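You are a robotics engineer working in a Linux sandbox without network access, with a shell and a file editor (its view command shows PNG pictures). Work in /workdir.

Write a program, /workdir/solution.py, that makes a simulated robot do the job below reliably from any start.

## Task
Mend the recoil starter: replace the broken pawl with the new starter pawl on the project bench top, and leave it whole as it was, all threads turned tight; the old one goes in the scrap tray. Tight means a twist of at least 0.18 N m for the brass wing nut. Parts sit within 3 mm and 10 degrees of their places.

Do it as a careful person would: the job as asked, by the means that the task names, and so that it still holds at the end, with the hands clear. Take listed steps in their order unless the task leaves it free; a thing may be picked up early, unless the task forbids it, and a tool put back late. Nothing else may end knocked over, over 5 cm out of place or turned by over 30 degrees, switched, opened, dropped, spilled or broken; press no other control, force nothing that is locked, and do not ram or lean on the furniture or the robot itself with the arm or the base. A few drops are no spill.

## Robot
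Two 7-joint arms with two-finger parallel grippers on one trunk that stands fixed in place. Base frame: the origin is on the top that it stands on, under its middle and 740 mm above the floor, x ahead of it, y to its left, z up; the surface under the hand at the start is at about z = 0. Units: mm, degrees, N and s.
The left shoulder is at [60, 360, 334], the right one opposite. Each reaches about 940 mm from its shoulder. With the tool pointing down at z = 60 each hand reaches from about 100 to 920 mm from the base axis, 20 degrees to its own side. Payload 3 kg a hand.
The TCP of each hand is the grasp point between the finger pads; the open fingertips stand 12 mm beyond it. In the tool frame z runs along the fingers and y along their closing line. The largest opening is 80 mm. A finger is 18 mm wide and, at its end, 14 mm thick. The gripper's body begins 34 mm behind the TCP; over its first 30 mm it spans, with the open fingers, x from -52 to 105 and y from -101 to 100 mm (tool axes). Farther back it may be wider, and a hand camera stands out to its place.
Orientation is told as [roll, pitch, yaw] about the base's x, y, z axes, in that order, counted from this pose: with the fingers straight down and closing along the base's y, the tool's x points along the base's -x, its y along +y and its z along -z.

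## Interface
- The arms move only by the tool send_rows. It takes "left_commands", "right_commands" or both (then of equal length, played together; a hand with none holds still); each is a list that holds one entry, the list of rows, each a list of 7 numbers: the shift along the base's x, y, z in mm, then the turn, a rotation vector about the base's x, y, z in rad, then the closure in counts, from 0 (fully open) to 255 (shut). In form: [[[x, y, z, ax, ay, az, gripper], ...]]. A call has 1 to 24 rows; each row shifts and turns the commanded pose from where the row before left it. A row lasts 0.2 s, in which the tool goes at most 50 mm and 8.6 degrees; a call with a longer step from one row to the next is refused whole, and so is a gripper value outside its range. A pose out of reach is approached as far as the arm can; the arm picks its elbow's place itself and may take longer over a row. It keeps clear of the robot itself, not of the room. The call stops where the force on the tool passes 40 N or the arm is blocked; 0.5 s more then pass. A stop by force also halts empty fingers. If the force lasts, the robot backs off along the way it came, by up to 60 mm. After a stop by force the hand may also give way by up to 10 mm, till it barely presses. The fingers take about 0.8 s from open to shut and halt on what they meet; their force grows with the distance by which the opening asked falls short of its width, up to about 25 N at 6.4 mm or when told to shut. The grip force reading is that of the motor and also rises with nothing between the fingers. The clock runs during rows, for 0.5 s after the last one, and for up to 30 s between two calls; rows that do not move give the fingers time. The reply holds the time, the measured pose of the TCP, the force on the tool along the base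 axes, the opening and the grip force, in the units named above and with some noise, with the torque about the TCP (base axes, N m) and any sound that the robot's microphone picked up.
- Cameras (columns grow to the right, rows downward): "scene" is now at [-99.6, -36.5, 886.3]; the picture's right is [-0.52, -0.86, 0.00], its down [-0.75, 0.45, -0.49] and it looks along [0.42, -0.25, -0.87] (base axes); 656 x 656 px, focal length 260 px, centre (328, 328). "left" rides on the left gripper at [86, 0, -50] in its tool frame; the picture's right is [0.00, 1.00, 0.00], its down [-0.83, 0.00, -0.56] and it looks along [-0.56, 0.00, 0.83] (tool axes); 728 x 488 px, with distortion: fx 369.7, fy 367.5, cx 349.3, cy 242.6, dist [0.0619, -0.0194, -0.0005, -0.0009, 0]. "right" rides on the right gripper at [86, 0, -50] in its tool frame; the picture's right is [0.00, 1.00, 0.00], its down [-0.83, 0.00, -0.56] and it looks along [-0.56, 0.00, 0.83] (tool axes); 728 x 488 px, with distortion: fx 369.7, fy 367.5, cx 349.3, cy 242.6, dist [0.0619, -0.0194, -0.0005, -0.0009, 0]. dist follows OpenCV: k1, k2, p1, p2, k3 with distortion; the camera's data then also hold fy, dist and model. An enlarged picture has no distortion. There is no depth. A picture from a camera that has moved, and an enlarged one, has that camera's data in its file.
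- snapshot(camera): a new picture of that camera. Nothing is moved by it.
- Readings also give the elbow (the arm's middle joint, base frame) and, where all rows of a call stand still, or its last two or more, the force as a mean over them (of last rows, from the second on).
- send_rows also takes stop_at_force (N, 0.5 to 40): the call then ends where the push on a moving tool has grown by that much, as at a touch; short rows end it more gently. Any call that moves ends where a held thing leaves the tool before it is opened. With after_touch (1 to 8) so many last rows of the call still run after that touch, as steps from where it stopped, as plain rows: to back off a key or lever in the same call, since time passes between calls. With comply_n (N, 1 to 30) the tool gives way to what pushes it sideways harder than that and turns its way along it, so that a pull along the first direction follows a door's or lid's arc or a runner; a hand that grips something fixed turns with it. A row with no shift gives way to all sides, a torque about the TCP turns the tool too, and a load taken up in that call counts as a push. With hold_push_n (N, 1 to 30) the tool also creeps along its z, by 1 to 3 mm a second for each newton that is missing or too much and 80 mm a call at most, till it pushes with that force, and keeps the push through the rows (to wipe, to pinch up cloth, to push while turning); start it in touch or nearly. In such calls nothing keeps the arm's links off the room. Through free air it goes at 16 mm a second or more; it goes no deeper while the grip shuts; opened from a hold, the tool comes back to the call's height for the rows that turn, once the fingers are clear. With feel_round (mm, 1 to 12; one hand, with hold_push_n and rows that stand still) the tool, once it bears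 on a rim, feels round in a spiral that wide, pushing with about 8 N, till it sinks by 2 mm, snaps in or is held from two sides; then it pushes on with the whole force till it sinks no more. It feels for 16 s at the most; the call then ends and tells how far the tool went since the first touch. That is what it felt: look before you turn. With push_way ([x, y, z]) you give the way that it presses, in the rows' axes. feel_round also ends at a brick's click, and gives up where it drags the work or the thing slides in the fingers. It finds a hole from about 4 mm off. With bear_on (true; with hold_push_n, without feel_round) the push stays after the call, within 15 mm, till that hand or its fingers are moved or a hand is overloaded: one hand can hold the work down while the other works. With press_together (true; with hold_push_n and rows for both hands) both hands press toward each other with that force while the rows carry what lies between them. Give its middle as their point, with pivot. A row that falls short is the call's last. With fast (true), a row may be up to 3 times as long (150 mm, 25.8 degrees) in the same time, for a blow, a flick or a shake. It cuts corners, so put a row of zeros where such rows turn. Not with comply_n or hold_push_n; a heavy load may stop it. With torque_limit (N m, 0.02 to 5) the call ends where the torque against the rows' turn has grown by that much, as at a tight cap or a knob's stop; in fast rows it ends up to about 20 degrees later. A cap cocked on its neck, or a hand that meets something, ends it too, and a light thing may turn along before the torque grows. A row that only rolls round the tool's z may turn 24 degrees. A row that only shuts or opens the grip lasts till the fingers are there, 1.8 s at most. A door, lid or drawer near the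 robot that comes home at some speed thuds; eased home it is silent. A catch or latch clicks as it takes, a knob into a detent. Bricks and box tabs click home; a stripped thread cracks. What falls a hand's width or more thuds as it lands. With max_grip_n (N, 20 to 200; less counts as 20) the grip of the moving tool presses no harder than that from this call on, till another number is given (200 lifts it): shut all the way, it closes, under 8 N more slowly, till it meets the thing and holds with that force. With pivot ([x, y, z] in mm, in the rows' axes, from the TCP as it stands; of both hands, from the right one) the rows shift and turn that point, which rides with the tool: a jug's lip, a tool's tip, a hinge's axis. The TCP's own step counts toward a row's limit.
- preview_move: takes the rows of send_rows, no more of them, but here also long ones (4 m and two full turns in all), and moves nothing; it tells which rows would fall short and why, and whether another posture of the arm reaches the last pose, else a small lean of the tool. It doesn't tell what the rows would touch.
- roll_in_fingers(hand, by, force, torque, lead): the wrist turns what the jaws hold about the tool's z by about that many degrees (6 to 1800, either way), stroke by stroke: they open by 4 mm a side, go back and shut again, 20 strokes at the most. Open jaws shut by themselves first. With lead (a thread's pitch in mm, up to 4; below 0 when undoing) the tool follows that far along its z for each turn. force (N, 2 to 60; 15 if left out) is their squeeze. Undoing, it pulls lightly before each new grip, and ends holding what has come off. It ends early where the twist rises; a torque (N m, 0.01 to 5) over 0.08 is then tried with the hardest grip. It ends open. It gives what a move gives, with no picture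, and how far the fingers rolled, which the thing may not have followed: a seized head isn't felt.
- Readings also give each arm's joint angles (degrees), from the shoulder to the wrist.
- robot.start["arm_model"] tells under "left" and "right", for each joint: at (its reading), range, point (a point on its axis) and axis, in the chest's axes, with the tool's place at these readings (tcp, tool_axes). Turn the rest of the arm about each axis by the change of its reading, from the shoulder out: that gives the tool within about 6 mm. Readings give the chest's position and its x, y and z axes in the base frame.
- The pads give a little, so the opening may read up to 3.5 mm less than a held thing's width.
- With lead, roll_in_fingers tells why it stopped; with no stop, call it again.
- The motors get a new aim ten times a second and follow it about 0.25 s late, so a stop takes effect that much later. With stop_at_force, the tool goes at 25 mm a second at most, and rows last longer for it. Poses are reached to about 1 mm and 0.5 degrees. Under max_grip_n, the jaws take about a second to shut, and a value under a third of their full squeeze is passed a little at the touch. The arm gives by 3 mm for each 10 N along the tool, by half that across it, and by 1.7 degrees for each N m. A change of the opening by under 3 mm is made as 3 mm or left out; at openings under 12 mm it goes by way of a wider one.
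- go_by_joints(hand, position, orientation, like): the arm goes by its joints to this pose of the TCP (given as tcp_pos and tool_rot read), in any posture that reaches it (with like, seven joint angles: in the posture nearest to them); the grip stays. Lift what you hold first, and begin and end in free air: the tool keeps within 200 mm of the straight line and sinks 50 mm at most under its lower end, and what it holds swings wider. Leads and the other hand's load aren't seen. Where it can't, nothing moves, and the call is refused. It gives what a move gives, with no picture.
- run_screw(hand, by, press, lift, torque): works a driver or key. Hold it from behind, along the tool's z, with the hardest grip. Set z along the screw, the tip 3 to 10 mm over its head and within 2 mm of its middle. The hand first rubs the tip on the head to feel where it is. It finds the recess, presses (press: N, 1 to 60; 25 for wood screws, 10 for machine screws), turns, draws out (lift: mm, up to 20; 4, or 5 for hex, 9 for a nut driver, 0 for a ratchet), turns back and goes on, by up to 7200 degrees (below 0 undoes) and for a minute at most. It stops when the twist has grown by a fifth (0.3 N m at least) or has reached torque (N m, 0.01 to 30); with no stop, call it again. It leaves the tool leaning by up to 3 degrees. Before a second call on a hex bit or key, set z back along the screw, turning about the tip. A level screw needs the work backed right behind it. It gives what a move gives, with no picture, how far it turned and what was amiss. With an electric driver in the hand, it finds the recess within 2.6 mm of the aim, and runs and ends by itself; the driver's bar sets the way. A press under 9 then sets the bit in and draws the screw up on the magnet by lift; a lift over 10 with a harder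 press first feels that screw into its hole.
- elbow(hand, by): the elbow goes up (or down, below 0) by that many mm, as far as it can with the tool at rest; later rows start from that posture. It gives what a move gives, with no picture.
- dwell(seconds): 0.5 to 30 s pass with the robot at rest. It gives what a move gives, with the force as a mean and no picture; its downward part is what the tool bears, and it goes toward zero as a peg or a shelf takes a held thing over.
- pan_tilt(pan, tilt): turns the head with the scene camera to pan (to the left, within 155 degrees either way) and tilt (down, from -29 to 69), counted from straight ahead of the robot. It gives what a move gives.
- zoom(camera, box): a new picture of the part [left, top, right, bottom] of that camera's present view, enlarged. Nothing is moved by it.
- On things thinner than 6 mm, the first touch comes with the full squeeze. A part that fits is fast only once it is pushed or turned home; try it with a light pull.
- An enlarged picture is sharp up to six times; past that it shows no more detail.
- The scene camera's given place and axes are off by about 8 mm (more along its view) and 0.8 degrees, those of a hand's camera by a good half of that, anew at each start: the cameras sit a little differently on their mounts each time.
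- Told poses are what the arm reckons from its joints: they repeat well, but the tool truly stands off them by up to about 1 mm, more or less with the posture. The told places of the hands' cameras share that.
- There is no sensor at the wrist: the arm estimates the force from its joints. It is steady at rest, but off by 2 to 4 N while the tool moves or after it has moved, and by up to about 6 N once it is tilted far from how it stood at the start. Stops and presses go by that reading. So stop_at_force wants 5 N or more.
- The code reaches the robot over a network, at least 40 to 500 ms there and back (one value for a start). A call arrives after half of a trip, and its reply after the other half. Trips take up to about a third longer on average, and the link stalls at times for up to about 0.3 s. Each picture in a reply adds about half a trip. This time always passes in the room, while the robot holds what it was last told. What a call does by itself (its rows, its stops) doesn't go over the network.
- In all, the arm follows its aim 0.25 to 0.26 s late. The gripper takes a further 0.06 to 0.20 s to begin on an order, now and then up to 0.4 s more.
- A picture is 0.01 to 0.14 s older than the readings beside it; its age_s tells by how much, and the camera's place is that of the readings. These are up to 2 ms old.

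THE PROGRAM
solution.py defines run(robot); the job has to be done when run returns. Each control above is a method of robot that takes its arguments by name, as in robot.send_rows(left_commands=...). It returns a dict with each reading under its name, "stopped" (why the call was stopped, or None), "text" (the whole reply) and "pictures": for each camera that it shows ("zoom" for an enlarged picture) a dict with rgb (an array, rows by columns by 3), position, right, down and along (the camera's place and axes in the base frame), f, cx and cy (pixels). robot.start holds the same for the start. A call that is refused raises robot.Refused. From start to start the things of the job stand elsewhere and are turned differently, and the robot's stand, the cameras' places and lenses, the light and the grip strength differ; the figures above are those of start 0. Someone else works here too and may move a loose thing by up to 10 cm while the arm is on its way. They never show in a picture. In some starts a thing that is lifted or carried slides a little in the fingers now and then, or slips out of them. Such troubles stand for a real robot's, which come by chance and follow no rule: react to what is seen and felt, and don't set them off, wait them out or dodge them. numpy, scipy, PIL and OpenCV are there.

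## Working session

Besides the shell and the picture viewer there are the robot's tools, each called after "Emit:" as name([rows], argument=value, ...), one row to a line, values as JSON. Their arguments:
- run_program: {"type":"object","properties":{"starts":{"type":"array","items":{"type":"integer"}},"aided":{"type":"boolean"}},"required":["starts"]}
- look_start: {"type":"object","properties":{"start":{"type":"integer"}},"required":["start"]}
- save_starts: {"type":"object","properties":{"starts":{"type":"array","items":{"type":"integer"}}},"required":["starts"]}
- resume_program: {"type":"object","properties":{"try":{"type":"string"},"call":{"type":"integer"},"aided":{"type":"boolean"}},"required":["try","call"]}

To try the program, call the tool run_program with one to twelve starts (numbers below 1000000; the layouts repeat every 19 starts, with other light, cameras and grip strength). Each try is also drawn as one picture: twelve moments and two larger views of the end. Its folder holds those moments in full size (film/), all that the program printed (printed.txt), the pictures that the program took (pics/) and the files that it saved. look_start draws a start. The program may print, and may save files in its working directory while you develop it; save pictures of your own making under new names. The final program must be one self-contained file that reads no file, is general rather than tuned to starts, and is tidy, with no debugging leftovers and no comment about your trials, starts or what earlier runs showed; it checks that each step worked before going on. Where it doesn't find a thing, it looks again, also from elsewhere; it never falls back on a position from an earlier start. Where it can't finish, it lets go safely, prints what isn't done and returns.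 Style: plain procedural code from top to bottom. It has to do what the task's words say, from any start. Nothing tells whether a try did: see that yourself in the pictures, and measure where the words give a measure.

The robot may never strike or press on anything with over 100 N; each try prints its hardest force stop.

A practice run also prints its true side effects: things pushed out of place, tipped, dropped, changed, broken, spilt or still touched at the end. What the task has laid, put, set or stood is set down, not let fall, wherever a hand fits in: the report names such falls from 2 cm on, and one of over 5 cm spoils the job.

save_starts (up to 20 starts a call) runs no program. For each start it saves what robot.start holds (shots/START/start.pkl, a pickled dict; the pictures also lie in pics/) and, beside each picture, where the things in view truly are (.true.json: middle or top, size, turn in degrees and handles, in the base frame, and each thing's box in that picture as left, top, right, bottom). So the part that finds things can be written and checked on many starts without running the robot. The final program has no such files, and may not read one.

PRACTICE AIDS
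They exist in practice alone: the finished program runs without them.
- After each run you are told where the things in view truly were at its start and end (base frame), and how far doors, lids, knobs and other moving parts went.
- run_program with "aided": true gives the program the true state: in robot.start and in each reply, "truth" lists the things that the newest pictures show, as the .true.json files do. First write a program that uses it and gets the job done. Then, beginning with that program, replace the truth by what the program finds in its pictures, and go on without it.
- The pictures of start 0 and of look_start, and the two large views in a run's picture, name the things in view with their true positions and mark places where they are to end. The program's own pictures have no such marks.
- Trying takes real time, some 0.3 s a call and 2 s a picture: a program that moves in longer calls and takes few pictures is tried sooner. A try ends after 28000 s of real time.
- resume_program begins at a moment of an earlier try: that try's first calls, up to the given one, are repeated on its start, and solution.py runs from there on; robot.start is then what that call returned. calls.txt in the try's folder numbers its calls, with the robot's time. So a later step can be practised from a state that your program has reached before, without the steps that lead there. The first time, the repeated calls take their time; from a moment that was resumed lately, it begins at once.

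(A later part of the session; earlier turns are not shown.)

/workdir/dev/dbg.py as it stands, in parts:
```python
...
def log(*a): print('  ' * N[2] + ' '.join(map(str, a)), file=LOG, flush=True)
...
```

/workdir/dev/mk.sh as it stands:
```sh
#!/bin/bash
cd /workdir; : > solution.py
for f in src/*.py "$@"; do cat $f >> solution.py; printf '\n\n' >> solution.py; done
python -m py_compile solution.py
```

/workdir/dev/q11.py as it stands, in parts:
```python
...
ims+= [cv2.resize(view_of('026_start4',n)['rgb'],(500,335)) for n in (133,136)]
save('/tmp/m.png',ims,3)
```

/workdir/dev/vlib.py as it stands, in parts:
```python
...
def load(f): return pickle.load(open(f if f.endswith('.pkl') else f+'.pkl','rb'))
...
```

Emit:
run_program(starts=[50,51,52,53,54,55,56,57,58,59,60,61], aided=false)

```text
start 50: the program ran to its end; ended at 710 s after 388 calls; force stops 0; side effects: none; picture: runs/046_start50/film.png
truly, at the start (base frame, mm): recoil starter middle [367.0, -232.0, 44.0], turned -48.0 degrees; starter pawl middle [332.0, -192.0, 55.0], turned 132.0 degrees; guide plate middle [353.0, -215.0, 68.0], turned -48.0 degrees; starter pawl middle [141.0, -123.0, 18.0], turned -61.0 degrees; brass wing nut middle [353.0, -215.0, 83.0], turned -48.0 degrees; broken pawl middle [370.0, -241.0, 55.0], turned -48.0 degrees; scrap tray inside top [496.0, -465.0, 4.0], turned -28.0 degrees; leaflet middle [654.0, -137.0, 133.0], turned -38.0 degrees; scrap tray middle [496.0, -465.0, 15.0], turned -28.0 degrees
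truly, at the end (base frame, mm): recoil starter middle [367.0, -230.0, 44.0], turned -49.0 degrees; starter pawl middle [332.0, -191.0, 55.0], turned 131.0 degrees; guide plate middle [353.0, -214.0, 68.0], turned -49.0 degrees; brass wing nut middle [352.0, -213.0, 83.0], turned 138.0 degrees; broken pawl middle [494.0, -465.0, 10.0], turned -91.0 degrees; scrap tray inside top [496.0, -465.0, 4.0], turned -28.0 degrees; scrap tray middle [496.0, -465.0, 15.0], turned -28.0 degrees; leaflet middle [654.0, -137.0, 133.0], turned -38.0 degrees
The wing nut is tight, at about 0.53 N m.
Done: the new pawl is in, the starter is closed and the broken pawl lies in the scrap tray.

start 51: the program ran to its end; ended at 808 s after 388 calls; force stops 0; side effects: none; picture: runs/046_start51/film.png
truly, at the start (base frame, mm): recoil starter middle [336.0, -270.0, 44.0], turned -67.0 degrees; starter pawl middle [315.0, -221.0, 55.0], turned 113.0 degrees; guide plate middle [327.0, -250.0, 68.0], turned -67.0 degrees; starter pawl middle [162.0, -140.0, 18.0], turned -50.0 degrees; brass wing nut middle [327.0, -250.0, 83.0], turned -67.0 degrees; scrap tray inside top [494.0, -463.0, 4.0], turned -37.0 degrees; leaflet middle [646.0, -165.0, 133.0], turned -54.0 degrees; scrap tray middle [494.0, -463.0, 15.0], turned -37.0 degrees
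truly, at the end (base frame, mm): recoil starter middle [335.0, -270.0, 44.0], turned -67.0 degrees; starter pawl middle [315.0, -222.0, 55.0], turned 113.0 degrees; guide plate middle [327.0, -251.0, 68.0], turned -68.0 degrees; brass wing nut middle [327.0, -250.0, 83.0], turned -61.0 degrees; broken pawl middle [491.0, -463.0, 10.0], turned -90.0 degrees; scrap tray inside top [494.0, -463.0, 4.0], turned -37.0 degrees; scrap tray middle [494.0, -463.0, 15.0], turned -37.0 degrees; leaflet middle [593.0, -175.0, 133.0], turned -38.0 degrees
The wing nut is tight, at about 0.33 N m.
Done: the new pawl is in, the starter is closed and the broken pawl lies in the scrap tray.

start 52: the program ran to its end; ended at 958 s after 436 calls; force stops 0; side effects: none; picture: runs/046_start52/film.png
truly, at the start (base frame, mm): recoil starter middle [328.0, -277.0, 44.0], turned -2.0 degrees; guide plate middle [306.0, -276.0, 68.0], turned -2.0 degrees; starter pawl middle [174.0, -99.0, 18.0], turned -42.0 degrees; scrap tray inside top [500.0, -437.0, 4.0], turned -41.0 degrees; leaflet middle [641.0, -154.0, 133.0], turned -31.0 degrees; scrap tray middle [500.0, -437.0, 15.0], turned -41.0 degrees
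truly, at the end (base frame, mm): recoil starter middle [327.0, -277.0, 44.0], turned -3.0 degrees; starter pawl middle [274.0, -274.0, 55.0], turned 178.0 degrees; guide plate middle [304.0, -276.0, 68.0], turned -3.0 degrees; brass wing nut middle [305.0, -276.0, 83.0], turned 5.0 degrees; broken pawl middle [498.0, -437.0, 10.0], turned -90.0 degrees; scrap tray inside top [500.0, -437.0, 4.0], turned -41.0 degrees; scrap tray middle [500.0, -437.0, 15.0], turned -41.0 degrees; leaflet middle [641.0, -154.0, 133.0], turned -31.0 degrees
The wing nut is tight, at about 0.45 N m.
Done: the new pawl is in, the starter is closed and the broken pawl lies in the scrap tray.

start 53: the program ran to its end; ended at 699 s after 396 calls; force stops 0; side effects: none; picture: runs/046_start53/film.png
truly, at the start (base frame, mm): recoil starter middle [276.0, -317.0, 44.0], turned -62.0 degrees; starter pawl middle [252.0, -270.0, 55.0], turned 118.0 degrees; guide plate middle [266.0, -297.0, 68.0], turned -62.0 degrees; starter pawl middle [184.0, -107.0, 18.0], turned -50.0 degrees; broken pawl middle [277.0, -326.0, 55.0], turned -62.0 degrees; scrap tray inside top [516.0, -435.0, 4.0], turned -58.0 degrees; leaflet middle [648.0, -140.0, 133.0], turned -35.0 degrees; scrap tray middle [516.0, -435.0, 15.0], turned -58.0 degrees
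truly, at the end (base frame, mm): recoil starter middle [283.0, -312.0, 44.0], turned -62.0 degrees; starter pawl middle [258.0, -266.0, 55.0], turned 118.0 degrees; guide plate middle [272.0, -293.0, 68.0], turned -62.0 degrees; brass wing nut middle [272.0, -293.0, 83.0], turned -55.0 degrees; broken pawl middle [514.0, -435.0, 10.0], turned -90.0 degrees; scrap tray inside top [516.0, -435.0, 4.0], turned -58.0 degrees; scrap tray middle [516.0, -435.0, 15.0], turned -58.0 degrees; leaflet middle [648.0, -140.0, 133.0], turned -35.0 degrees
The wing nut is tight, at about 0.31 N m.
Done: the new pawl is in, the starter is closed and the broken pawl lies in the scrap tray.

start 54: the program ran to its end; ended at 731 s after 380 calls; force stops 0; side effects: none; picture: runs/046_start54/film.png
truly, at the start (base frame, mm): recoil starter middle [442.0, -257.0, 44.0], turned -36.0 degrees; starter pawl middle [399.0, -226.0, 55.0], turned 144.0 degrees; guide plate middle [424.0, -244.0, 68.0], turned -36.0 degrees; starter pawl middle [195.0, -161.0, 18.0], turned -35.0 degrees; brass wing nut middle [424.0, -244.0, 83.0], turned -36.0 degrees; broken pawl middle [447.0, -265.0, 55.0], turned -36.0 degrees; scrap tray inside top [560.0, -486.0, 4.0], turned -30.0 degrees; leaflet middle [683.0, -167.0, 133.0], turned -49.0 degrees; scrap tray middle [560.0, -486.0, 15.0], turned -30.0 degrees
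truly, at the end (base frame, mm): recoil starter middle [442.0, -257.0, 44.0], turned -36.0 degrees; starter pawl middle [399.0, -225.0, 55.0], turned 144.0 degrees; guide plate middle [425.0, -244.0, 68.0], turned -41.0 degrees; brass wing nut middle [424.0, -244.0, 83.0], turned 151.0 degrees; broken pawl middle [560.0, -486.0, 10.0], turned -89.0 degrees; scrap tray inside top [560.0, -486.0, 4.0], turned -30.0 degrees; scrap tray middle [560.0, -486.0, 15.0], turned -30.0 degrees; leaflet middle [683.0, -167.0, 133.0], turned -49.0 degrees
The wing nut is tight, at about 0.56 N m.
Done: the new pawl is in, the starter is closed and the broken pawl lies in the scrap tray.

start 55: the program ran to its end; ended at 793 s after 407 calls; force stops 0; side effects: none; picture: runs/046_start55/film.png
truly, at the start (base frame, mm): recoil starter middle [372.0, -229.0, 44.0], turned -17.0 degrees; starter pawl middle [321.0, -214.0, 55.0], turned 163.0 degrees; guide plate middle [351.0, -223.0, 68.0], turned -17.0 degrees; starter pawl middle [175.0, -109.0, 18.0], turned -57.0 degrees; brass wing nut middle [351.0, -223.0, 83.0], turned -17.0 degrees; broken pawl middle [380.0, -235.0, 55.0], turned -17.0 degrees; scrap tray inside top [518.0, -444.0, 4.0], turned -64.0 degrees; leaflet middle [638.0, -114.0, 133.0], turned -52.0 degrees; scrap tray middle [518.0, -444.0, 15.0], turned -64.0 degrees; parts board middle [170.0, -112.0, 6.0], turned -57.0 degrees
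truly, at the end (base frame, mm): recoil starter middle [371.0, -228.0, 44.0], turned -17.0 degrees; starter pawl middle [321.0, -212.0, 55.0], turned 163.0 degrees; guide plate middle [351.0, -221.0, 68.0], turned -13.0 degrees; brass wing nut middle [350.0, -221.0, 83.0], turned -12.0 degrees; broken pawl middle [517.0, -444.0, 10.0], turned -89.0 degrees; scrap tray inside top [518.0, -444.0, 4.0], turned -64.0 degrees; scrap tray middle [518.0, -444.0, 15.0], turned -64.0 degrees; leaflet middle [638.0, -114.0, 133.0], turned -52.0 degrees
The wing nut is tight, at about 0.50 N m.
Done: the new pawl is in, the starter is closed and the broken pawl lies in the scrap tray.

start 56: the program ran to its end; ended at 843 s after 419 calls; force stops 0; side effects: none; picture: runs/046_start56/film.png
truly, at the start (base frame, mm): recoil starter middle [285.0, -326.0, 44.0], turned -34.0 degrees; starter pawl middle [241.0, -297.0, 55.0], turned 146.0 degrees; guide plate middle [267.0, -314.0, 68.0], turned -34.0 degrees; starter pawl middle [146.0, -119.0, 18.0], turned -53.0 degrees; broken pawl middle [291.0, -335.0, 55.0], turned -34.0 degrees; scrap tray inside top [476.0, -466.0, 4.0], turned -39.0 degrees; leaflet middle [668.0, -167.0, 133.0], turned -56.0 degrees; scrap tray middle [476.0, -466.0, 15.0], turned -39.0 degrees
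truly, at the end (base frame, mm): recoil starter middle [297.0, -323.0, 44.0], turned -34.0 degrees; starter pawl middle [253.0, -294.0, 55.0], turned 146.0 degrees; guide plate middle [279.0, -312.0, 68.0], turned -37.0 degrees; brass wing nut middle [278.0, -311.0, 83.0], turned 150.0 degrees; broken pawl middle [474.0, -467.0, 10.0], turned -90.0 degrees; scrap tray inside top [476.0, -466.0, 4.0], turned -39.0 degrees; scrap tray middle [476.0, -466.0, 15.0], turned -39.0 degrees; leaflet middle [668.0, -167.0, 133.0], turned -56.0 degrees
The wing nut is tight, at about 0.53 N m.
Done: the new pawl is in, the starter is closed and the broken pawl lies in the scrap tray.

start 57: the program ran to its end; ended at 857 s after 424 calls; force stops 0; side effects: none; picture: runs/046_start57/film.png
truly, at the start (base frame, mm): recoil starter middle [277.0, -308.0, 44.0], turned -21.0 degrees; starter pawl middle [228.0, -289.0, 55.0], turned 159.0 degrees; guide plate middle [257.0, -300.0, 68.0], turned -21.0 degrees; starter pawl middle [169.0, -102.0, 18.0], turned -44.0 degrees; brass wing nut middle [257.0, -300.0, 83.0], turned -21.0 degrees; scrap tray inside top [485.0, -452.0, 4.0], turned -55.0 degrees; leaflet middle [663.0, -190.0, 133.0], turned -57.0 degrees; scrap tray middle [485.0, -452.0, 15.0], turned -55.0 degrees
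truly, at the end (base frame, mm): recoil starter middle [293.0, -300.0, 44.0], turned -23.0 degrees; starter pawl middle [245.0, -279.0, 55.0], turned 157.0 degrees; guide plate middle [273.0, -291.0, 68.0], turned -23.0 degrees; brass wing nut middle [273.0, -291.0, 83.0], turned 162.0 degrees; broken pawl middle [483.0, -452.0, 10.0], turned -91.0 degrees; scrap tray inside top [485.0, -452.0, 4.0], turned -55.0 degrees; scrap tray middle [485.0, -452.0, 15.0], turned -55.0 degrees; leaflet middle [663.0, -190.0, 133.0], turned -57.0 degrees
The wing nut is tight, at about 0.42 N m.
Done: the new pawl is in, the starter is closed and the broken pawl lies in the scrap tray.

start 58: the program ran to its end; ended at 667 s after 379 calls; force stops 0; side effects: none; picture: runs/046_start58/film.png
truly, at the start (base frame, mm): recoil starter middle [368.0, -237.0, 44.0], turned -74.0 degrees; starter pawl middle [353.0, -187.0, 55.0], turned 106.0 degrees; guide plate middle [362.0, -216.0, 68.0], turned -74.0 degrees; starter pawl middle [168.0, -109.0, 18.0], turned -48.0 degrees; brass wing nut middle [362.0, -216.0, 83.0], turned -74.0 degrees; broken pawl middle [367.0, -247.0, 55.0], turned -74.0 degrees; scrap tray inside top [507.0, -456.0, 4.0], turned -44.0 degrees; scrap tray middle [507.0, -456.0, 15.0], turned -44.0 degrees; leaflet middle [663.0, -147.0, 133.0], turned -43.0 degrees; parts board middle [164.0, -113.0, 6.0], turned -48.0 degrees
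truly, at the end (base frame, mm): recoil starter middle [368.0, -237.0, 44.0], turned -74.0 degrees; starter pawl middle [353.0, -186.0, 55.0], turned 106.0 degrees; guide plate middle [362.0, -217.0, 68.0], turned -73.0 degrees; brass wing nut middle [362.0, -216.0, 83.0], turned -67.0 degrees; broken pawl middle [506.0, -457.0, 10.0], turned -90.0 degrees; scrap tray inside top [507.0, -456.0, 4.0], turned -44.0 degrees; scrap tray middle [507.0, -456.0, 15.0], turned -44.0 degrees; leaflet middle [663.0, -147.0, 133.0], turned -43.0 degrees
The wing nut is tight, at about 0.48 N m.
Done: the new pawl is in, the starter is closed and the broken pawl lies in the scrap tray.

start 59: the program ran to its end; ended at 837 s after 414 calls; force stops 0; side effects: none; picture: runs/046_start59/film.png
truly, at the start (base frame, mm): recoil starter middle [391.0, -205.0, 44.0], turned -68.0 degrees; guide plate middle [383.0, -185.0, 68.0], turned -68.0 degrees; starter pawl middle [152.0, -124.0, 18.0], turned -66.0 degrees; brass wing nut middle [383.0, -185.0, 83.0], turned -68.0 degrees; scrap tray inside top [493.0, -466.0, 4.0], turned -44.0 degrees; leaflet middle [636.0, -113.0, 133.0], turned -45.0 degrees; scrap tray middle [493.0, -466.0, 15.0], turned -44.0 degrees
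truly, at the end (base frame, mm): recoil starter middle [389.0, -203.0, 44.0], turned -69.0 degrees; starter pawl middle [370.0, -154.0, 55.0], turned 111.0 degrees; guide plate middle [381.0, -183.0, 68.0], turned 115.0 degrees; brass wing nut middle [381.0, -183.0, 83.0], turned -61.0 degrees; broken pawl middle [491.0, -466.0, 10.0], turned -91.0 degrees; scrap tray inside top [493.0, -466.0, 4.0], turned -44.0 degrees; scrap tray middle [493.0, -466.0, 15.0], turned -44.0 degrees; leaflet middle [636.0, -113.0, 133.0], turned -45.0 degrees
The wing nut is tight, at about 0.36 N m.
Done: the new pawl is in, the starter is closed and the broken pawl lies in the scrap tray.

start 60: the program ran to its end; ended at 741 s after 392 calls; force stops 0; side effects: none; picture: runs/046_start60/film.png
truly, at the start (base frame, mm): recoil starter middle [295.0, -317.0, 44.0], turned -68.0 degrees; starter pawl middle [275.0, -268.0, 55.0], turned 112.0 degrees; guide plate middle [287.0, -297.0, 68.0], turned -68.0 degrees; starter pawl middle [146.0, -118.0, 18.0], turned -43.0 degrees; brass wing nut middle [287.0, -297.0, 83.0], turned -68.0 degrees; scrap tray inside top [516.0, -455.0, 4.0], turned -41.0 degrees; leaflet middle [694.0, -171.0, 133.0], turned -40.0 degrees; scrap tray middle [516.0, -455.0, 15.0], turned -41.0 degrees
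truly, at the end (base frame, mm): recoil starter middle [296.0, -317.0, 44.0], turned -69.0 degrees; starter pawl middle [276.0, -268.0, 55.0], turned 111.0 degrees; guide plate middle [288.0, -297.0, 68.0], turned -69.0 degrees; brass wing nut middle [288.0, -296.0, 83.0], turned -67.0 degrees; broken pawl middle [514.0, -456.0, 10.0], turned -90.0 degrees; scrap tray inside top [516.0, -455.0, 4.0], turned -41.0 degrees; scrap tray middle [516.0, -455.0, 15.0], turned -41.0 degrees; leaflet middle [694.0, -171.0, 133.0], turned -40.0 degrees
The wing nut is tight, at about 0.49 N m.
Done: the new pawl is in, the starter is closed and the broken pawl lies in the scrap tray.

start 61: the program ran to its end; ended at 810 s after 375 calls; force stops 0; side effects: none; picture: runs/046_start61/film.png
truly, at the start (base frame, mm): recoil starter middle [385.0, -194.0, 44.0], turned -42.0 degrees; guide plate middle [368.0, -179.0, 68.0], turned -42.0 degrees; starter pawl middle [185.0, -107.0, 18.0], turned -35.0 degrees; broken pawl middle [389.0, -203.0, 55.0], turned -42.0 degrees; scrap tray inside top [486.0, -448.0, 4.0], turned -41.0 degrees; scrap tray middle [486.0, -448.0, 15.0], turned -41.0 degrees; leaflet middle [677.0, -175.0, 133.0], turned -42.0 degrees
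truly, at the end (base frame, mm): recoil starter middle [384.0, -193.0, 44.0], turned -42.0 degrees; starter pawl middle [344.0, -158.0, 55.0], turned 138.0 degrees; guide plate middle [368.0, -178.0, 68.0], turned -41.0 degrees; brass wing nut middle [367.0, -179.0, 83.0], turned 144.0 degrees; broken pawl middle [483.0, -448.0, 10.0], turned -90.0 degrees; scrap tray inside top [486.0, -448.0, 4.0], turned -41.0 degrees; scrap tray middle [486.0, -448.0, 15.0], turned -41.0 degrees; leaflet middle [677.0, -175.0, 133.0], turned -42.0 degrees
The wing nut is tight, at about 0.38 N m.
Done: the new pawl is in, the starter is closed and the broken pawl lies in the scrap tray.
```

View /workdir/runs/046_start51/film.png

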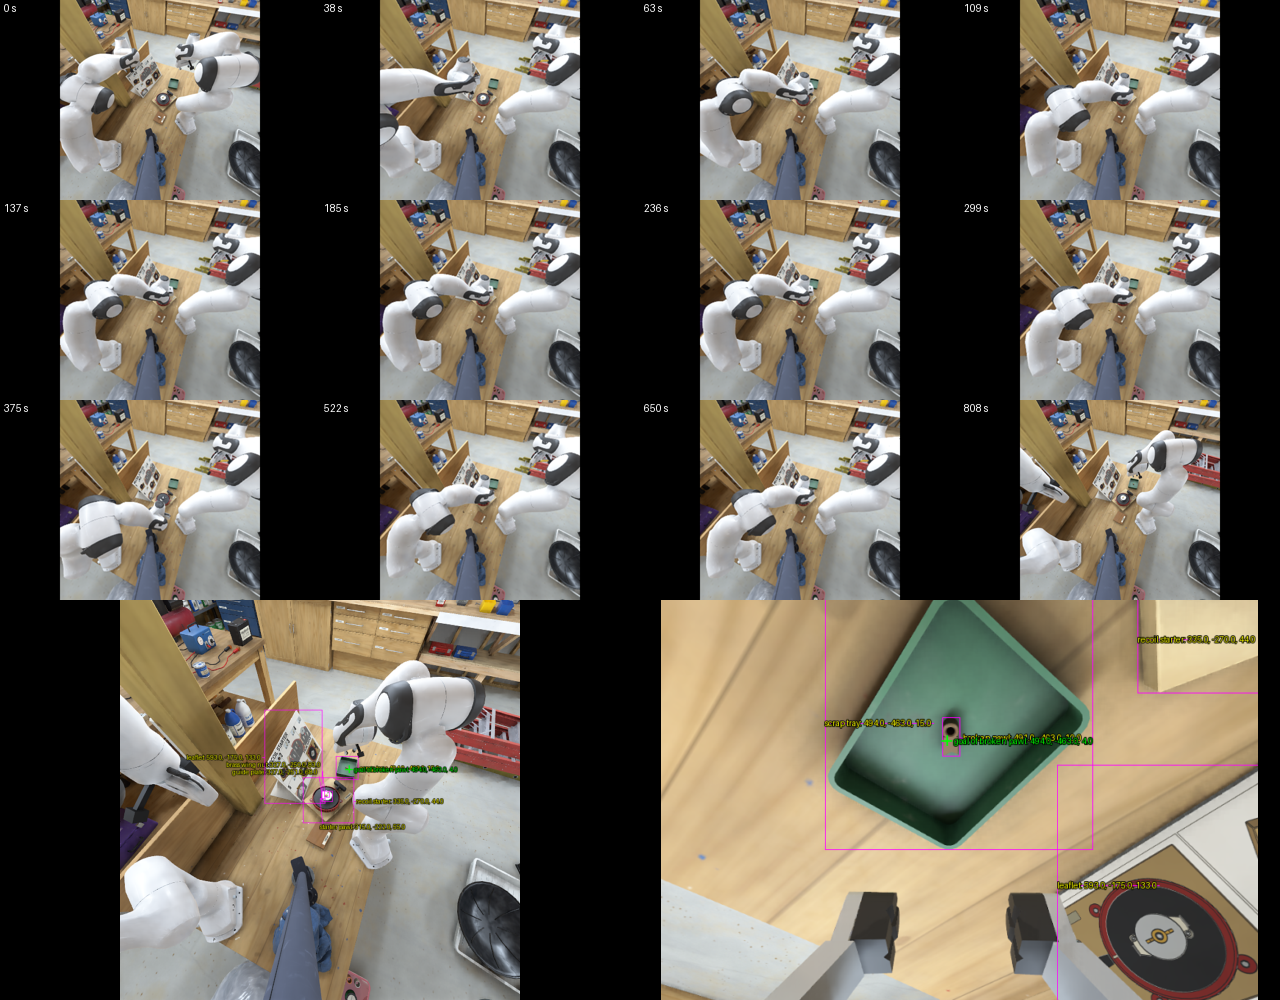

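```bash
cd /workdir && for s in 50 51 52 53 54 55 56 57 58 59 60 61; do echo -n "$s: "; awk '/> wind_till_tight/{f=1} f&&/send#/{match($0,/Tz [-0-9.]+/); t=substr($0,RSTART+3,RLENGTH-3); printf "%s ", t} /< wind_till_tight/{printf "| "; g=1; f=0; next} g&&/send#/{match($0,/Tz [-0-9.]+/); printf "(%s) ", substr($0,RSTART+3,RLENGTH-3); g=0}' runs/046_start$s/log.txt | tr -s ' ' | rev | cut -c1-130 | rev; echo; done; for s in 50 51 52 53 54 55 56 57 58 59 60 61; do echo "$s slips $(grep -c 'held thing left' runs/046_start$s/log.txt) seeks $(grep -c '> seek' runs/046_start$s/log.txt) set_right $(grep -c '> set_right' runs/046_start$s/log.txt) closefail $(grep -c 'close_on  = False' runs/046_start$s/log.txt) feel $(grep -c -i 'felt\|feel' runs/046_start$s/log.txt)"; done
```

```text
50: 
51: 
52: 
53: 
54: 
55: 
56: 
57: 
58: 
59: 
60: 
61: 
50 slips 0 seeks 2 set_right 0 closefail 0 feel 0
51 slips 0 seeks 2 set_right 0 closefail 0 feel 0
52 slips 0 seeks 2 set_right 0 closefail 0 feel 0
53 slips 0 seeks 1 set_right 0 closefail 0 feel 0
54 slips 0 seeks 2 set_right 0 closefail 0 feel 0
55 slips 0 seeks 2 set_right 0 closefail 0 feel 0
56 slips 0 seeks 4 set_right 0 closefail 0 feel 0
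57 slips 1 seeks 2 set_right 1 closefail 0 feel 0
58 slips 0 seeks 1 set_right 0 closefail 0 feel 0
59 slips 0 seeks 2 set_right 0 closefail 0 feel 0
60 slips 0 seeks 1 set_right 0 closefail 0 feel 0
61 slips 0 seeks 1 set_right 0 closefail 0 feel 0bash: rev: command not found
bash: rev: command not found
bash: rev: command not found
bash: rev: command not found
bash: rev: command not found
bash: rev: command not found
bash: rev: command not found
bash: rev: command not found
bash: rev: command not found
bash: rev: command not found
bash: rev: command not found
bash: rev: command not found
bash: rev: command not found
bash: rev: command not found
bash: rev: command not found
bash: rev: command not found
bash: rev: command not found
bash: rev: command not found
bash: rev: command not found
bash: rev: command not found
bash: rev: command not found
bash: rev: command not found
bash: rev: command not found
bash: rev: command not found
```

```bash
cd /workdir && ls runs/046_start51/film | head -20; cat dev/mont.py; python - <<'E'
import re
for s in range(50,62):
    L=open(f'runs/046_start{s}/log.txt').read().split('\n')
    out=[];f=False;g=False
    for l in L:
        if '> wind_till_tight' in l: f=True
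        elif '< wind_till_tight' in l: f=False; g=True; out.append('|')
        elif 'send#' in l and (f or g):
            t=re.search(r'Tz (\S+)',l).group(1)
            out.append(t if f else '('+t+')'); g=False
    print(s,len(out),' '.join(out[-16:]))
E
```

```text
00_0s.png
01_38s.png
02_63s.png
03_109s.png
04_137s.png
05_185s.png
06_236s.png
07_299s.png
08_375s.png
09_522s.png
10_650s.png
11_808s.png
import sys, cv2, numpy as np
# mont.py out cols width files...
out, cols, w = sys.argv[1], int(sys.argv[2]), int(sys.argv[3])
ims=[]
for f in sys.argv[4:]:
    im=cv2.imread(f)
    if im is None: print('missing',f); continue
    im=cv2.resize(im,(w,int(im.shape[0]*w/im.shape[1])),interpolation=cv2.INTER_AREA)
    cv2.putText(im,'/'.join(f.split('/')[-2:])[-34:],(3,14),0,0.45,(0,255,255),1)
    ims.append(im)
rows=[]
for i in range(0,len(ims),cols):
    r=ims[i:i+cols]; h=max(x.shape[0] for x in r)
    r=[np.pad(x,((0,h-x.shape[0]),(0,0),(0,0))) for x in r]
    while len(r)<cols: r.append(r[0]*0)
    rows.append(np.hstack(r))
cv2.imwrite(out,np.vstack(rows))
50 76 0.01 0.07 | (0.0) 0.08 0.04 0.01 0.19 0.27 0.26 0.01 0.17 0.4 0.47 | (-0.09)
51 79 (0.06) -0.2 -0.18 0.1 0.04 -0.14 0.0 0.14 0.18 0.03 -0.05 0.11 0.28 0.45 | (0.04)
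52 107 0.22 0.16 0.38 | (0.12) 0.18 0.38 0.58 | (0.18) 0.16 0.1 0.4 0.55 | (0.03)
53 78 | (0.15) -0.16 0.1 0.02 -0.07 0.14 0.01 0.09 -0.1 -0.1 0.04 0.28 0.39 | (0.03)
54 75 -0.19 -0.11 -0.16 | (-0.01) -0.17 0.08 -0.01 0.03 0.07 0.02 -0.18 0.24 0.45 | (-0.22)
55 73 0.02 -0.22 -0.01 0.23 0.08 | (-0.12) -0.06 0.16 0.26 0.27 0.2 0.42 0.65 | (0.04)
56 76 0.03 0.13 | (0.1) 0.19 0.2 0.24 0.3 0.17 0.24 0.2 0.4 0.51 0.63 | (0.04)
57 74 -0.08 -0.17 -0.08 0.0 | (-0.07) 0.07 0.07 0.0 0.1 -0.18 0.16 0.31 0.34 | (-0.09)
58 80 -0.05 -0.06 -0.04 0.06 0.07 0.06 -0.08 0.04 0.08 0.12 0.11 0.11 0.37 0.42 | (-0.09)
59 87 0.2 0.24 0.18 0.18 0.6 | (0.18) -0.14 0.0 0.2 0.02 0.12 0.22 0.5 | (0.0)
60 88 0.21 0.12 0.07 0.3 0.49 | (0.11) 0.11 -0.03 0.12 0.01 0.13 0.34 0.69 | (0.02)
61 75 -0.11 -0.07 -0.08 | (-0.22) -0.03 -0.06 0.13 0.04 0.15 0.24 0.0 0.17 0.47 | (-0.06)
```

```bash
cd /workdir && python - <<'E'
import cv2,numpy as np,glob
fs=sorted(glob.glob('runs/046_start51/film/*'))
ims=[cv2.imread(f) for f in fs]
print(ims[0].shape)
cr=[cv2.resize(im[140:420,180:460],(420,420),interpolation=cv2.INTER_CUBIC) for im in ims]
for c,f in zip(cr,fs): cv2.putText(c,f.split('/')[-1],(3,14),0,0.5,(0,0,255),1)
cv2.imwrite('/tmp/m.png',np.vstack([np.hstack([cr[i] for i in r]) for r in ((0,1,2),(3,8,11))]))
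E
grep -n "look v" runs/046_start51/log.txt | head -12
```

```text
(400, 640, 3)
7:    look v1 right (420.3 -400.3 220.3|-19.9 t0.1)
11:  look v2 right (491.8 -460.2 169.9|0.0 t0.3)
13:  look v3 right (471.8 -479.9 130.1|69.8 t0.0)
15:  look v4 right (502.7 -440.1 129.6|-69.9 t0.1)
28:    look v5 left (320.1 -130.9 249.7|-70.0 t0.1)
36:  look v6 left (322.7 -244.4 190.8|-59.9 t0.2)
38:  look v7 left (312.2 -199.2 134.1|-5.0 t0.5)
40:  look v8 left (357.1 -265.4 135.3|-60.0 t0.2)
42:  look v9 left (307.9 -214.7 135.3|-120.0 t0.3)
44:  look v10 left (322.3 -244.4 130.0|175.2 t0.2)
54:  look v11 left (221.4 -83.4 191.3|-65.3 t0.4)
55:  look v12 left (221.4 -83.4 191.3|-65.3 t0.4)
```

View /tmp/m.png

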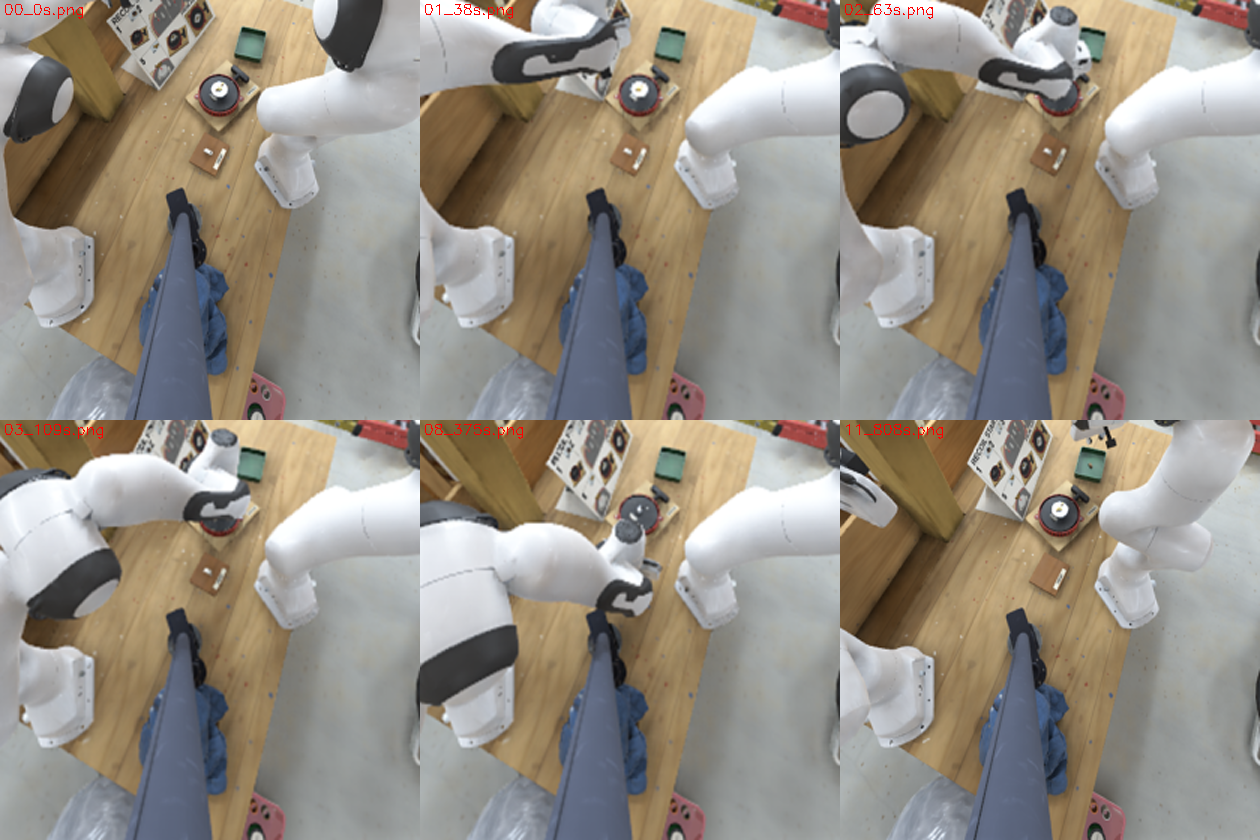

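```bash
cd /workdir && ls runs/046_start51 | grep -v '^v' ; ls shots | head -30; python - <<'E'
import json,glob
f=sorted(glob.glob('shots/13/**/*scene*.true.json',recursive=True))
print(f)
d=json.load(open(f[0]))
for t in (d if isinstance(d,list) else d.get('things',d)): print(t)
E
python dev/mont.py /tmp/m.png 3 480 runs/046_start51/v00[1-9].png
```

```text
calls.txt
film
film.png
log.txt
pics
printed.txt
solution.py
state_close_the_starter.pkl
state_find_the_things.pkl
state_open_the_starter.pkl
state_scrap_the_broken_pawl.pkl
state_swap_the_pawl.pkl
0
1
10
11
12
13
14
15
16
17
18
2
3
4
5
6
7
8
9
['shots/13/pics/000_scene.true.json']
{'name': 'recoil starter', 'centre': [336.0, -270.0, 44.0], 'size': [230.0, 176.0, 88.0], 'yaw': -67.0, 'tilt': 0, 'foot_top_z': [0.0, 88.0], 'box': [283, 298, 352, 363]}
{'name': 'guide plate', 'centre': [327.0, -250.0, 68.0], 'size': [58.0, 58.0, 12.0], 'yaw': -67.0, 'tilt': 0, 'foot_top_z': [62.0, 74.0], 'box': [306, 318, 322, 332]}
{'name': 'starter pawl', 'centre': [162.0, -140.0, 18.0], 'size': [11.0, 31.0, 11.0], 'yaw': -50.0, 'tilt': 0, 'foot_top_z': [12.0, 23.0], 'box': [307, 378, 317, 383]}
{'name': 'brass wing nut', 'centre': [327.0, -250.0, 83.0], 'size': [37.0, 18.0, 18.0], 'yaw': -67.0, 'tilt': 0, 'foot_top_z': [74.0, 92.0]}
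{'name': 'broken pawl', 'centre': [336.0, -280.0, 55.0], 'size': [11.0, 23.0, 11.0], 'yaw': -67.0, 'tilt': 0, 'foot_top_z': [49.0, 60.0]}
{'name': 'scrap tray inside', 'top': [494.0, -463.0, 4.0], 'size': [130.0, 100.0], 'yaw': -37.0}
{'name': 'leaflet', 'centre': [646.0, -165.0, 133.0], 'size': [420.0, 193.0, 265.0], 'yaw': -54.0, 'tilt': 0, 'foot_top_z': [0.0, 265.0], 'box': [195, 203, 300, 335]}
{'name': 'scrap tray', 'centre': [494.0, -463.0, 15.0], 'size': [140.0, 110.0, 30.0], 'yaw': -37.0, 'tilt': 0, 'foot_top_z': [0.0, 30.0], 'box': [323, 267, 350, 297]}
```

View /tmp/m.png

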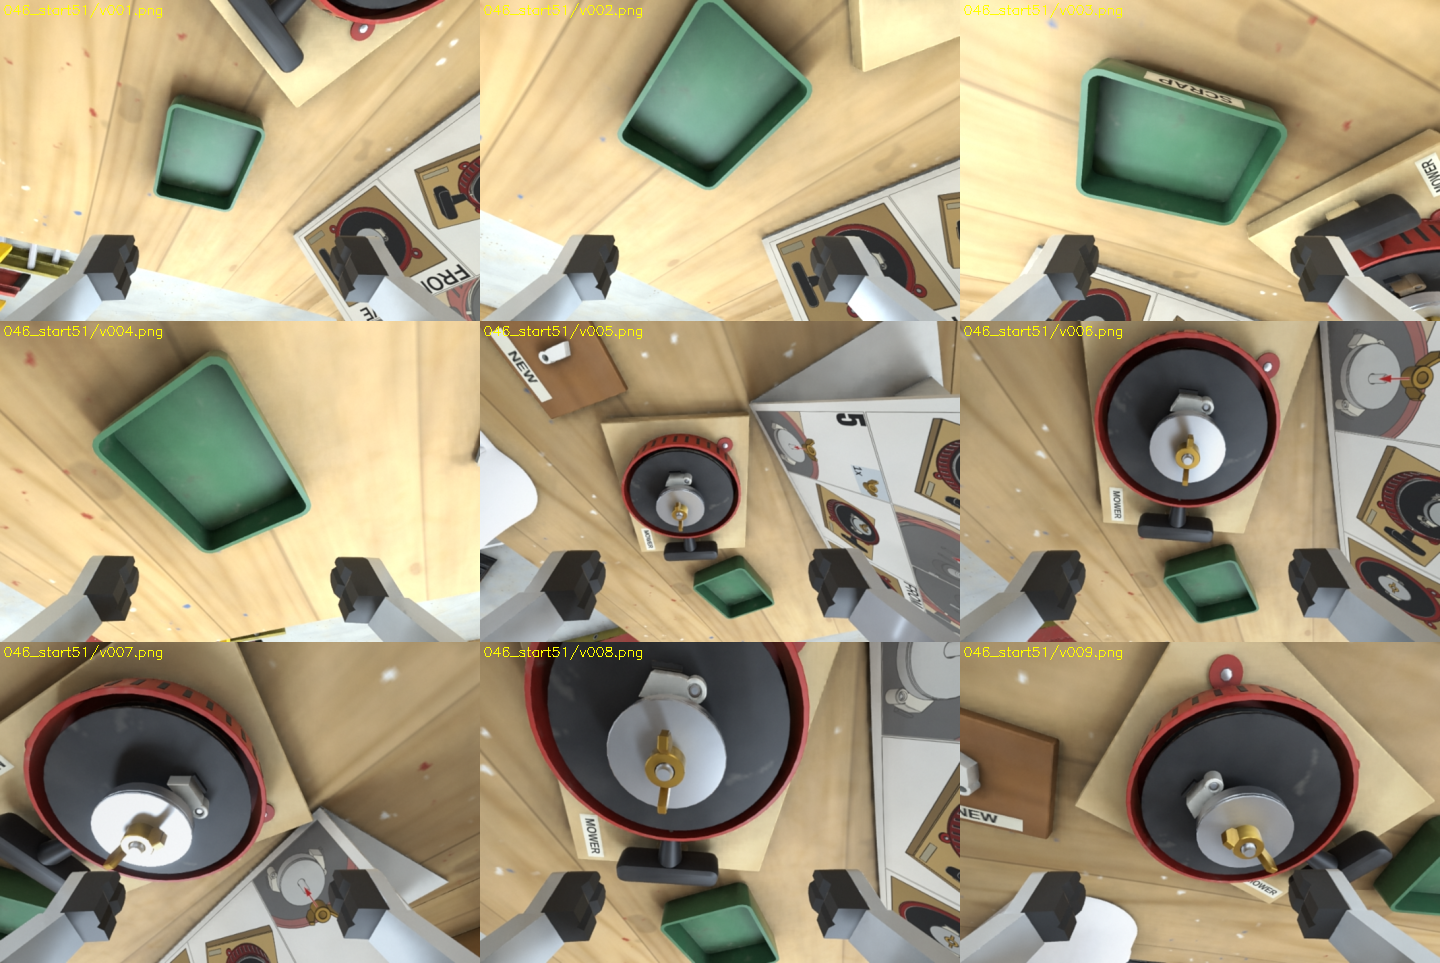

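```bash
cd /workdir && sed -i 's/salt=2/salt=3/' dev/chaos.py && dev/mk.sh dev/dbg.py dev/chaos.py
```

```text
(no output)
```

Emit:
run_program(starts=[0,1,2,4,7,10,13,16], aided=true)

```text
start 0: the program ran to its end; ended at 1191 s after 513 calls; force stops 0; side effects: none; picture: runs/047_start0/film.png
truly, at the start (base frame, mm): recoil starter middle [277.0, -308.0, 44.0], turned -21.0 degrees; guide plate middle [257.0, -300.0, 68.0], turned -21.0 degrees; starter pawl middle [169.0, -102.0, 18.0], turned -44.0 degrees; scrap tray inside top [485.0, -452.0, 4.0], turned -55.0 degrees; leaflet middle [663.0, -190.0, 133.0], turned -57.0 degrees; scrap tray middle [485.0, -452.0, 15.0], turned -55.0 degrees
truly, at the end (base frame, mm): recoil starter middle [296.0, -303.0, 44.0], turned -22.0 degrees; starter pawl middle [248.0, -283.0, 55.0], turned 158.0 degrees; guide plate middle [276.0, -295.0, 68.0], turned -23.0 degrees; brass wing nut middle [276.0, -294.0, 83.0], turned 167.0 degrees; broken pawl middle [483.0, -452.0, 9.0], turned 180.0 degrees; scrap tray inside top [485.0, -452.0, 4.0], turned -55.0 degrees; scrap tray middle [485.0, -452.0, 15.0], turned -55.0 degrees; leaflet middle [663.0, -190.0, 133.0], turned -57.0 degrees
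The wing nut is tight, at about 0.42 N m.
Done: the new pawl is in, the starter is closed and the broken pawl lies in the scrap tray.

start 1: the program ran to its end; ended at 1116 s after 569 calls; force stops 0; side effects: none; picture: runs/047_start1/film.png
truly, at the start (base frame, mm): recoil starter middle [368.0, -237.0, 44.0], turned -74.0 degrees; starter pawl middle [353.0, -187.0, 55.0], turned 106.0 degrees; guide plate middle [362.0, -216.0, 68.0], turned -74.0 degrees; starter pawl middle [168.0, -109.0, 18.0], turned -48.0 degrees; brass wing nut middle [362.0, -216.0, 83.0], turned -74.0 degrees; scrap tray inside top [507.0, -456.0, 4.0], turned -44.0 degrees; leaflet middle [663.0, -147.0, 133.0], turned -43.0 degrees; scrap tray middle [507.0, -456.0, 15.0], turned -44.0 degrees
truly, at the end (base frame, mm): recoil starter middle [367.0, -236.0, 44.0], turned -74.0 degrees; starter pawl middle [353.0, -185.0, 55.0], turned 109.0 degrees; guide plate middle [361.0, -215.0, 68.0], turned -86.0 degrees; brass wing nut middle [361.0, -215.0, 83.0], turned -67.0 degrees; broken pawl middle [512.0, -457.0, 10.0], turned 90.0 degrees; scrap tray inside top [507.0, -456.0, 4.0], turned -44.0 degrees; scrap tray middle [507.0, -456.0, 15.0], turned -44.0 degrees; leaflet middle [663.0, -147.0, 133.0], turned -43.0 degrees
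The wing nut is tight, at about 0.36 N m.
Done: the new pawl is in, the starter is closed and the broken pawl lies in the scrap tray.

start 2: the program ran to its end; ended at 1082 s after 525 calls; force stops 0; side effects: none; picture: runs/047_start2/film.png
truly, at the start (base frame, mm): recoil starter middle [391.0, -205.0, 44.0], turned -68.0 degrees; guide plate middle [383.0, -185.0, 68.0], turned -68.0 degrees; starter pawl middle [152.0, -124.0, 18.0], turned -66.0 degrees; brass wing nut middle [383.0, -185.0, 83.0], turned -68.0 degrees; broken pawl middle [390.0, -215.0, 55.0], turned -68.0 degrees; scrap tray inside top [493.0, -466.0, 4.0], turned -44.0 degrees; scrap tray middle [493.0, -466.0, 15.0], turned -44.0 degrees; leaflet middle [636.0, -113.0, 133.0], turned -45.0 degrees
truly, at the end (base frame, mm): recoil starter middle [391.0, -204.0, 44.0], turned -68.0 degrees; starter pawl middle [371.0, -155.0, 55.0], turned 114.0 degrees; guide plate middle [382.0, -184.0, 68.0], turned -60.0 degrees; brass wing nut middle [382.0, -183.0, 83.0], turned -57.0 degrees; broken pawl middle [490.0, -466.0, 10.0], turned -90.0 degrees; scrap tray inside top [493.0, -466.0, 4.0], turned -44.0 degrees; scrap tray middle [493.0, -466.0, 15.0], turned -44.0 degrees; leaflet middle [636.0, -113.0, 133.0], turned -45.0 degrees
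The wing nut is tight, at about 0.34 N m.
Done: the new pawl is in, the starter is closed and the broken pawl lies in the scrap tray.

start 4: the program ran to its end; ended at 2151 s after 676 calls; force stops 0; side effects: none; picture: runs/047_start4/film.png
truly, at the start (base frame, mm): recoil starter middle [385.0, -194.0, 44.0], turned -42.0 degrees; starter pawl middle [345.0, -158.0, 55.0], turned 138.0 degrees; guide plate middle [368.0, -179.0, 68.0], turned -42.0 degrees; starter pawl middle [185.0, -107.0, 18.0], turned -35.0 degrees; brass wing nut middle [368.0, -179.0, 83.0], turned -42.0 degrees; broken pawl middle [389.0, -203.0, 55.0], turned -42.0 degrees; scrap tray inside top [486.0, -448.0, 4.0], turned -41.0 degrees; scrap tray middle [486.0, -448.0, 15.0], turned -41.0 degrees; leaflet middle [677.0, -175.0, 133.0], turned -42.0 degrees; parts board middle [182.0, -112.0, 6.0], turned -35.0 degrees
truly, at the end (base frame, mm): recoil starter middle [385.0, -193.0, 44.0], turned -43.0 degrees; starter pawl middle [346.0, -156.0, 55.0], turned 137.0 degrees; guide plate middle [369.0, -178.0, 68.0], turned 75.0 degrees; brass wing nut middle [369.0, -178.0, 83.0], turned 141.0 degrees; broken pawl middle [487.0, -448.0, 9.0], turned -180.0 degrees; scrap tray inside top [486.0, -448.0, 4.0], turned -41.0 degrees; scrap tray middle [486.0, -448.0, 15.0], turned -41.0 degrees; leaflet middle [677.0, -175.0, 133.0], turned -42.0 degrees
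The wing nut is tight, at about 0.35 N m.
Done: the new pawl is in, the starter is closed and the broken pawl lies in the scrap tray.

start 7: the program ran to its end; ended at 2145 s after 742 calls; force stops 0; side effects: none; picture: runs/047_start7/film.png
truly, at the start (base frame, mm): recoil starter middle [380.0, -254.0, 44.0], turned -44.0 degrees; starter pawl middle [342.0, -217.0, 55.0], turned 136.0 degrees; guide plate middle [364.0, -239.0, 68.0], turned -44.0 degrees; starter pawl middle [182.0, -112.0, 18.0], turned -43.0 degrees; brass wing nut middle [364.0, -239.0, 83.0], turned -44.0 degrees; broken pawl middle [383.0, -263.0, 55.0], turned -44.0 degrees; scrap tray inside top [511.0, -451.0, 4.0], turned -20.0 degrees; parts board middle [178.0, -116.0, 6.0], turned -43.0 degrees; scrap tray middle [511.0, -451.0, 15.0], turned -20.0 degrees; leaflet middle [705.0, -197.0, 133.0], turned -46.0 degrees
truly, at the end (base frame, mm): recoil starter middle [378.0, -253.0, 44.0], turned -45.0 degrees; starter pawl middle [340.0, -216.0, 55.0], turned 135.0 degrees; guide plate middle [362.0, -238.0, 68.0], turned 139.0 degrees; brass wing nut middle [362.0, -237.0, 83.0], turned -42.0 degrees; broken pawl middle [514.0, -452.0, 10.0], turned -90.0 degrees; scrap tray inside top [511.0, -451.0, 4.0], turned -20.0 degrees; scrap tray middle [511.0, -451.0, 15.0], turned -20.0 degrees; leaflet middle [705.0, -197.0, 133.0], turned -46.0 degrees
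The wing nut is tight, at about 0.54 N m.
Done: the new pawl is in, the starter is closed and the broken pawl lies in the scrap tray.

start 10: the program ran to its end; ended at 1576 s after 700 calls; force stops 0; side effects: none; picture: runs/047_start10/film.png
truly, at the start (base frame, mm): recoil starter middle [279.0, -302.0, 44.0], turned -64.0 degrees; starter pawl middle [256.0, -254.0, 55.0], turned 116.0 degrees; guide plate middle [269.0, -282.0, 68.0], turned -64.0 degrees; starter pawl middle [165.0, -101.0, 18.0], turned -42.0 degrees; brass wing nut middle [269.0, -282.0, 83.0], turned -64.0 degrees; scrap tray inside top [501.0, -435.0, 4.0], turned -33.0 degrees; leaflet middle [652.0, -148.0, 133.0], turned -37.0 degrees; scrap tray middle [501.0, -435.0, 15.0], turned -33.0 degrees
truly, at the end (base frame, mm): recoil starter middle [279.0, -301.0, 44.0], turned -65.0 degrees; starter pawl middle [256.0, -253.0, 55.0], turned 115.0 degrees; guide plate middle [269.0, -281.0, 68.0], turned -156.0 degrees; brass wing nut middle [269.0, -281.0, 83.0], turned -65.0 degrees; broken pawl middle [501.0, -435.0, 10.0], turned -89.0 degrees; scrap tray inside top [501.0, -435.0, 4.0], turned -33.0 degrees; scrap tray middle [501.0, -435.0, 15.0], turned -33.0 degrees; leaflet middle [652.0, -148.0, 133.0], turned -37.0 degrees
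The wing nut is tight, at about 0.54 N m.
Done: the new pawl is in, the starter is closed and the broken pawl lies in the scrap tray.

start 13: the program ran to its end; ended at 1101 s after 490 calls; force stops 0; side effects: none; picture: runs/047_start13/film.png
truly, at the start (base frame, mm): recoil starter middle [336.0, -270.0, 44.0], turned -67.0 degrees; guide plate middle [327.0, -250.0, 68.0], turned -67.0 degrees; starter pawl middle [162.0, -140.0, 18.0], turned -50.0 degrees; brass wing nut middle [327.0, -250.0, 83.0], turned -67.0 degrees; broken pawl middle [336.0, -280.0, 55.0], turned -67.0 degrees; scrap tray inside top [494.0, -463.0, 4.0], turned -37.0 degrees; leaflet middle [646.0, -165.0, 133.0], turned -54.0 degrees; scrap tray middle [494.0, -463.0, 15.0], turned -37.0 degrees
truly, at the end (base frame, mm): recoil starter middle [336.0, -268.0, 44.0], turned -68.0 degrees; starter pawl middle [316.0, -220.0, 55.0], turned 114.0 degrees; guide plate middle [328.0, -248.0, 68.0], turned -159.0 degrees; brass wing nut middle [328.0, -248.0, 83.0], turned -65.0 degrees; broken pawl middle [493.0, -463.0, 10.0], turned -90.0 degrees; scrap tray inside top [494.0, -463.0, 4.0], turned -37.0 degrees; scrap tray middle [494.0, -463.0, 15.0], turned -37.0 degrees; leaflet middle [646.0, -165.0, 133.0], turned -54.0 degrees
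The wing nut is tight, at about 0.54 N m.
Done: the new pawl is in, the starter is closed and the broken pawl lies in the scrap tray.

start 16: the program ran to its end; ended at 1187 s after 507 calls; force stops 0; side effects: none; picture: runs/047_start16/film.png
truly, at the start (base frame, mm): recoil starter middle [442.0, -257.0, 44.0], turned -36.0 degrees; starter pawl middle [399.0, -226.0, 55.0], turned 144.0 degrees; guide plate middle [424.0, -244.0, 68.0], turned -36.0 degrees; starter pawl middle [195.0, -161.0, 18.0], turned -35.0 degrees; broken pawl middle [447.0, -265.0, 55.0], turned -36.0 degrees; scrap tray inside top [560.0, -486.0, 4.0], turned -30.0 degrees; leaflet middle [683.0, -167.0, 133.0], turned -49.0 degrees; scrap tray middle [560.0, -486.0, 15.0], turned -30.0 degrees
truly, at the end (base frame, mm): recoil starter middle [442.0, -258.0, 44.0], turned -36.0 degrees; starter pawl middle [400.0, -226.0, 55.0], turned 144.0 degrees; guide plate middle [425.0, -245.0, 68.0], turned -148.0 degrees; brass wing nut middle [425.0, -245.0, 83.0], turned 150.0 degrees; broken pawl middle [559.0, -486.0, 10.0], turned -90.0 degrees; scrap tray inside top [560.0, -486.0, 4.0], turned -30.0 degrees; scrap tray middle [560.0, -486.0, 15.0], turned -30.0 degrees; leaflet middle [683.0, -167.0, 133.0], turned -49.0 degrees
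The wing nut is tight, at about 0.63 N m.
Done: the new pawl is in, the starter is closed and the broken pawl lies in the scrap tray.
```

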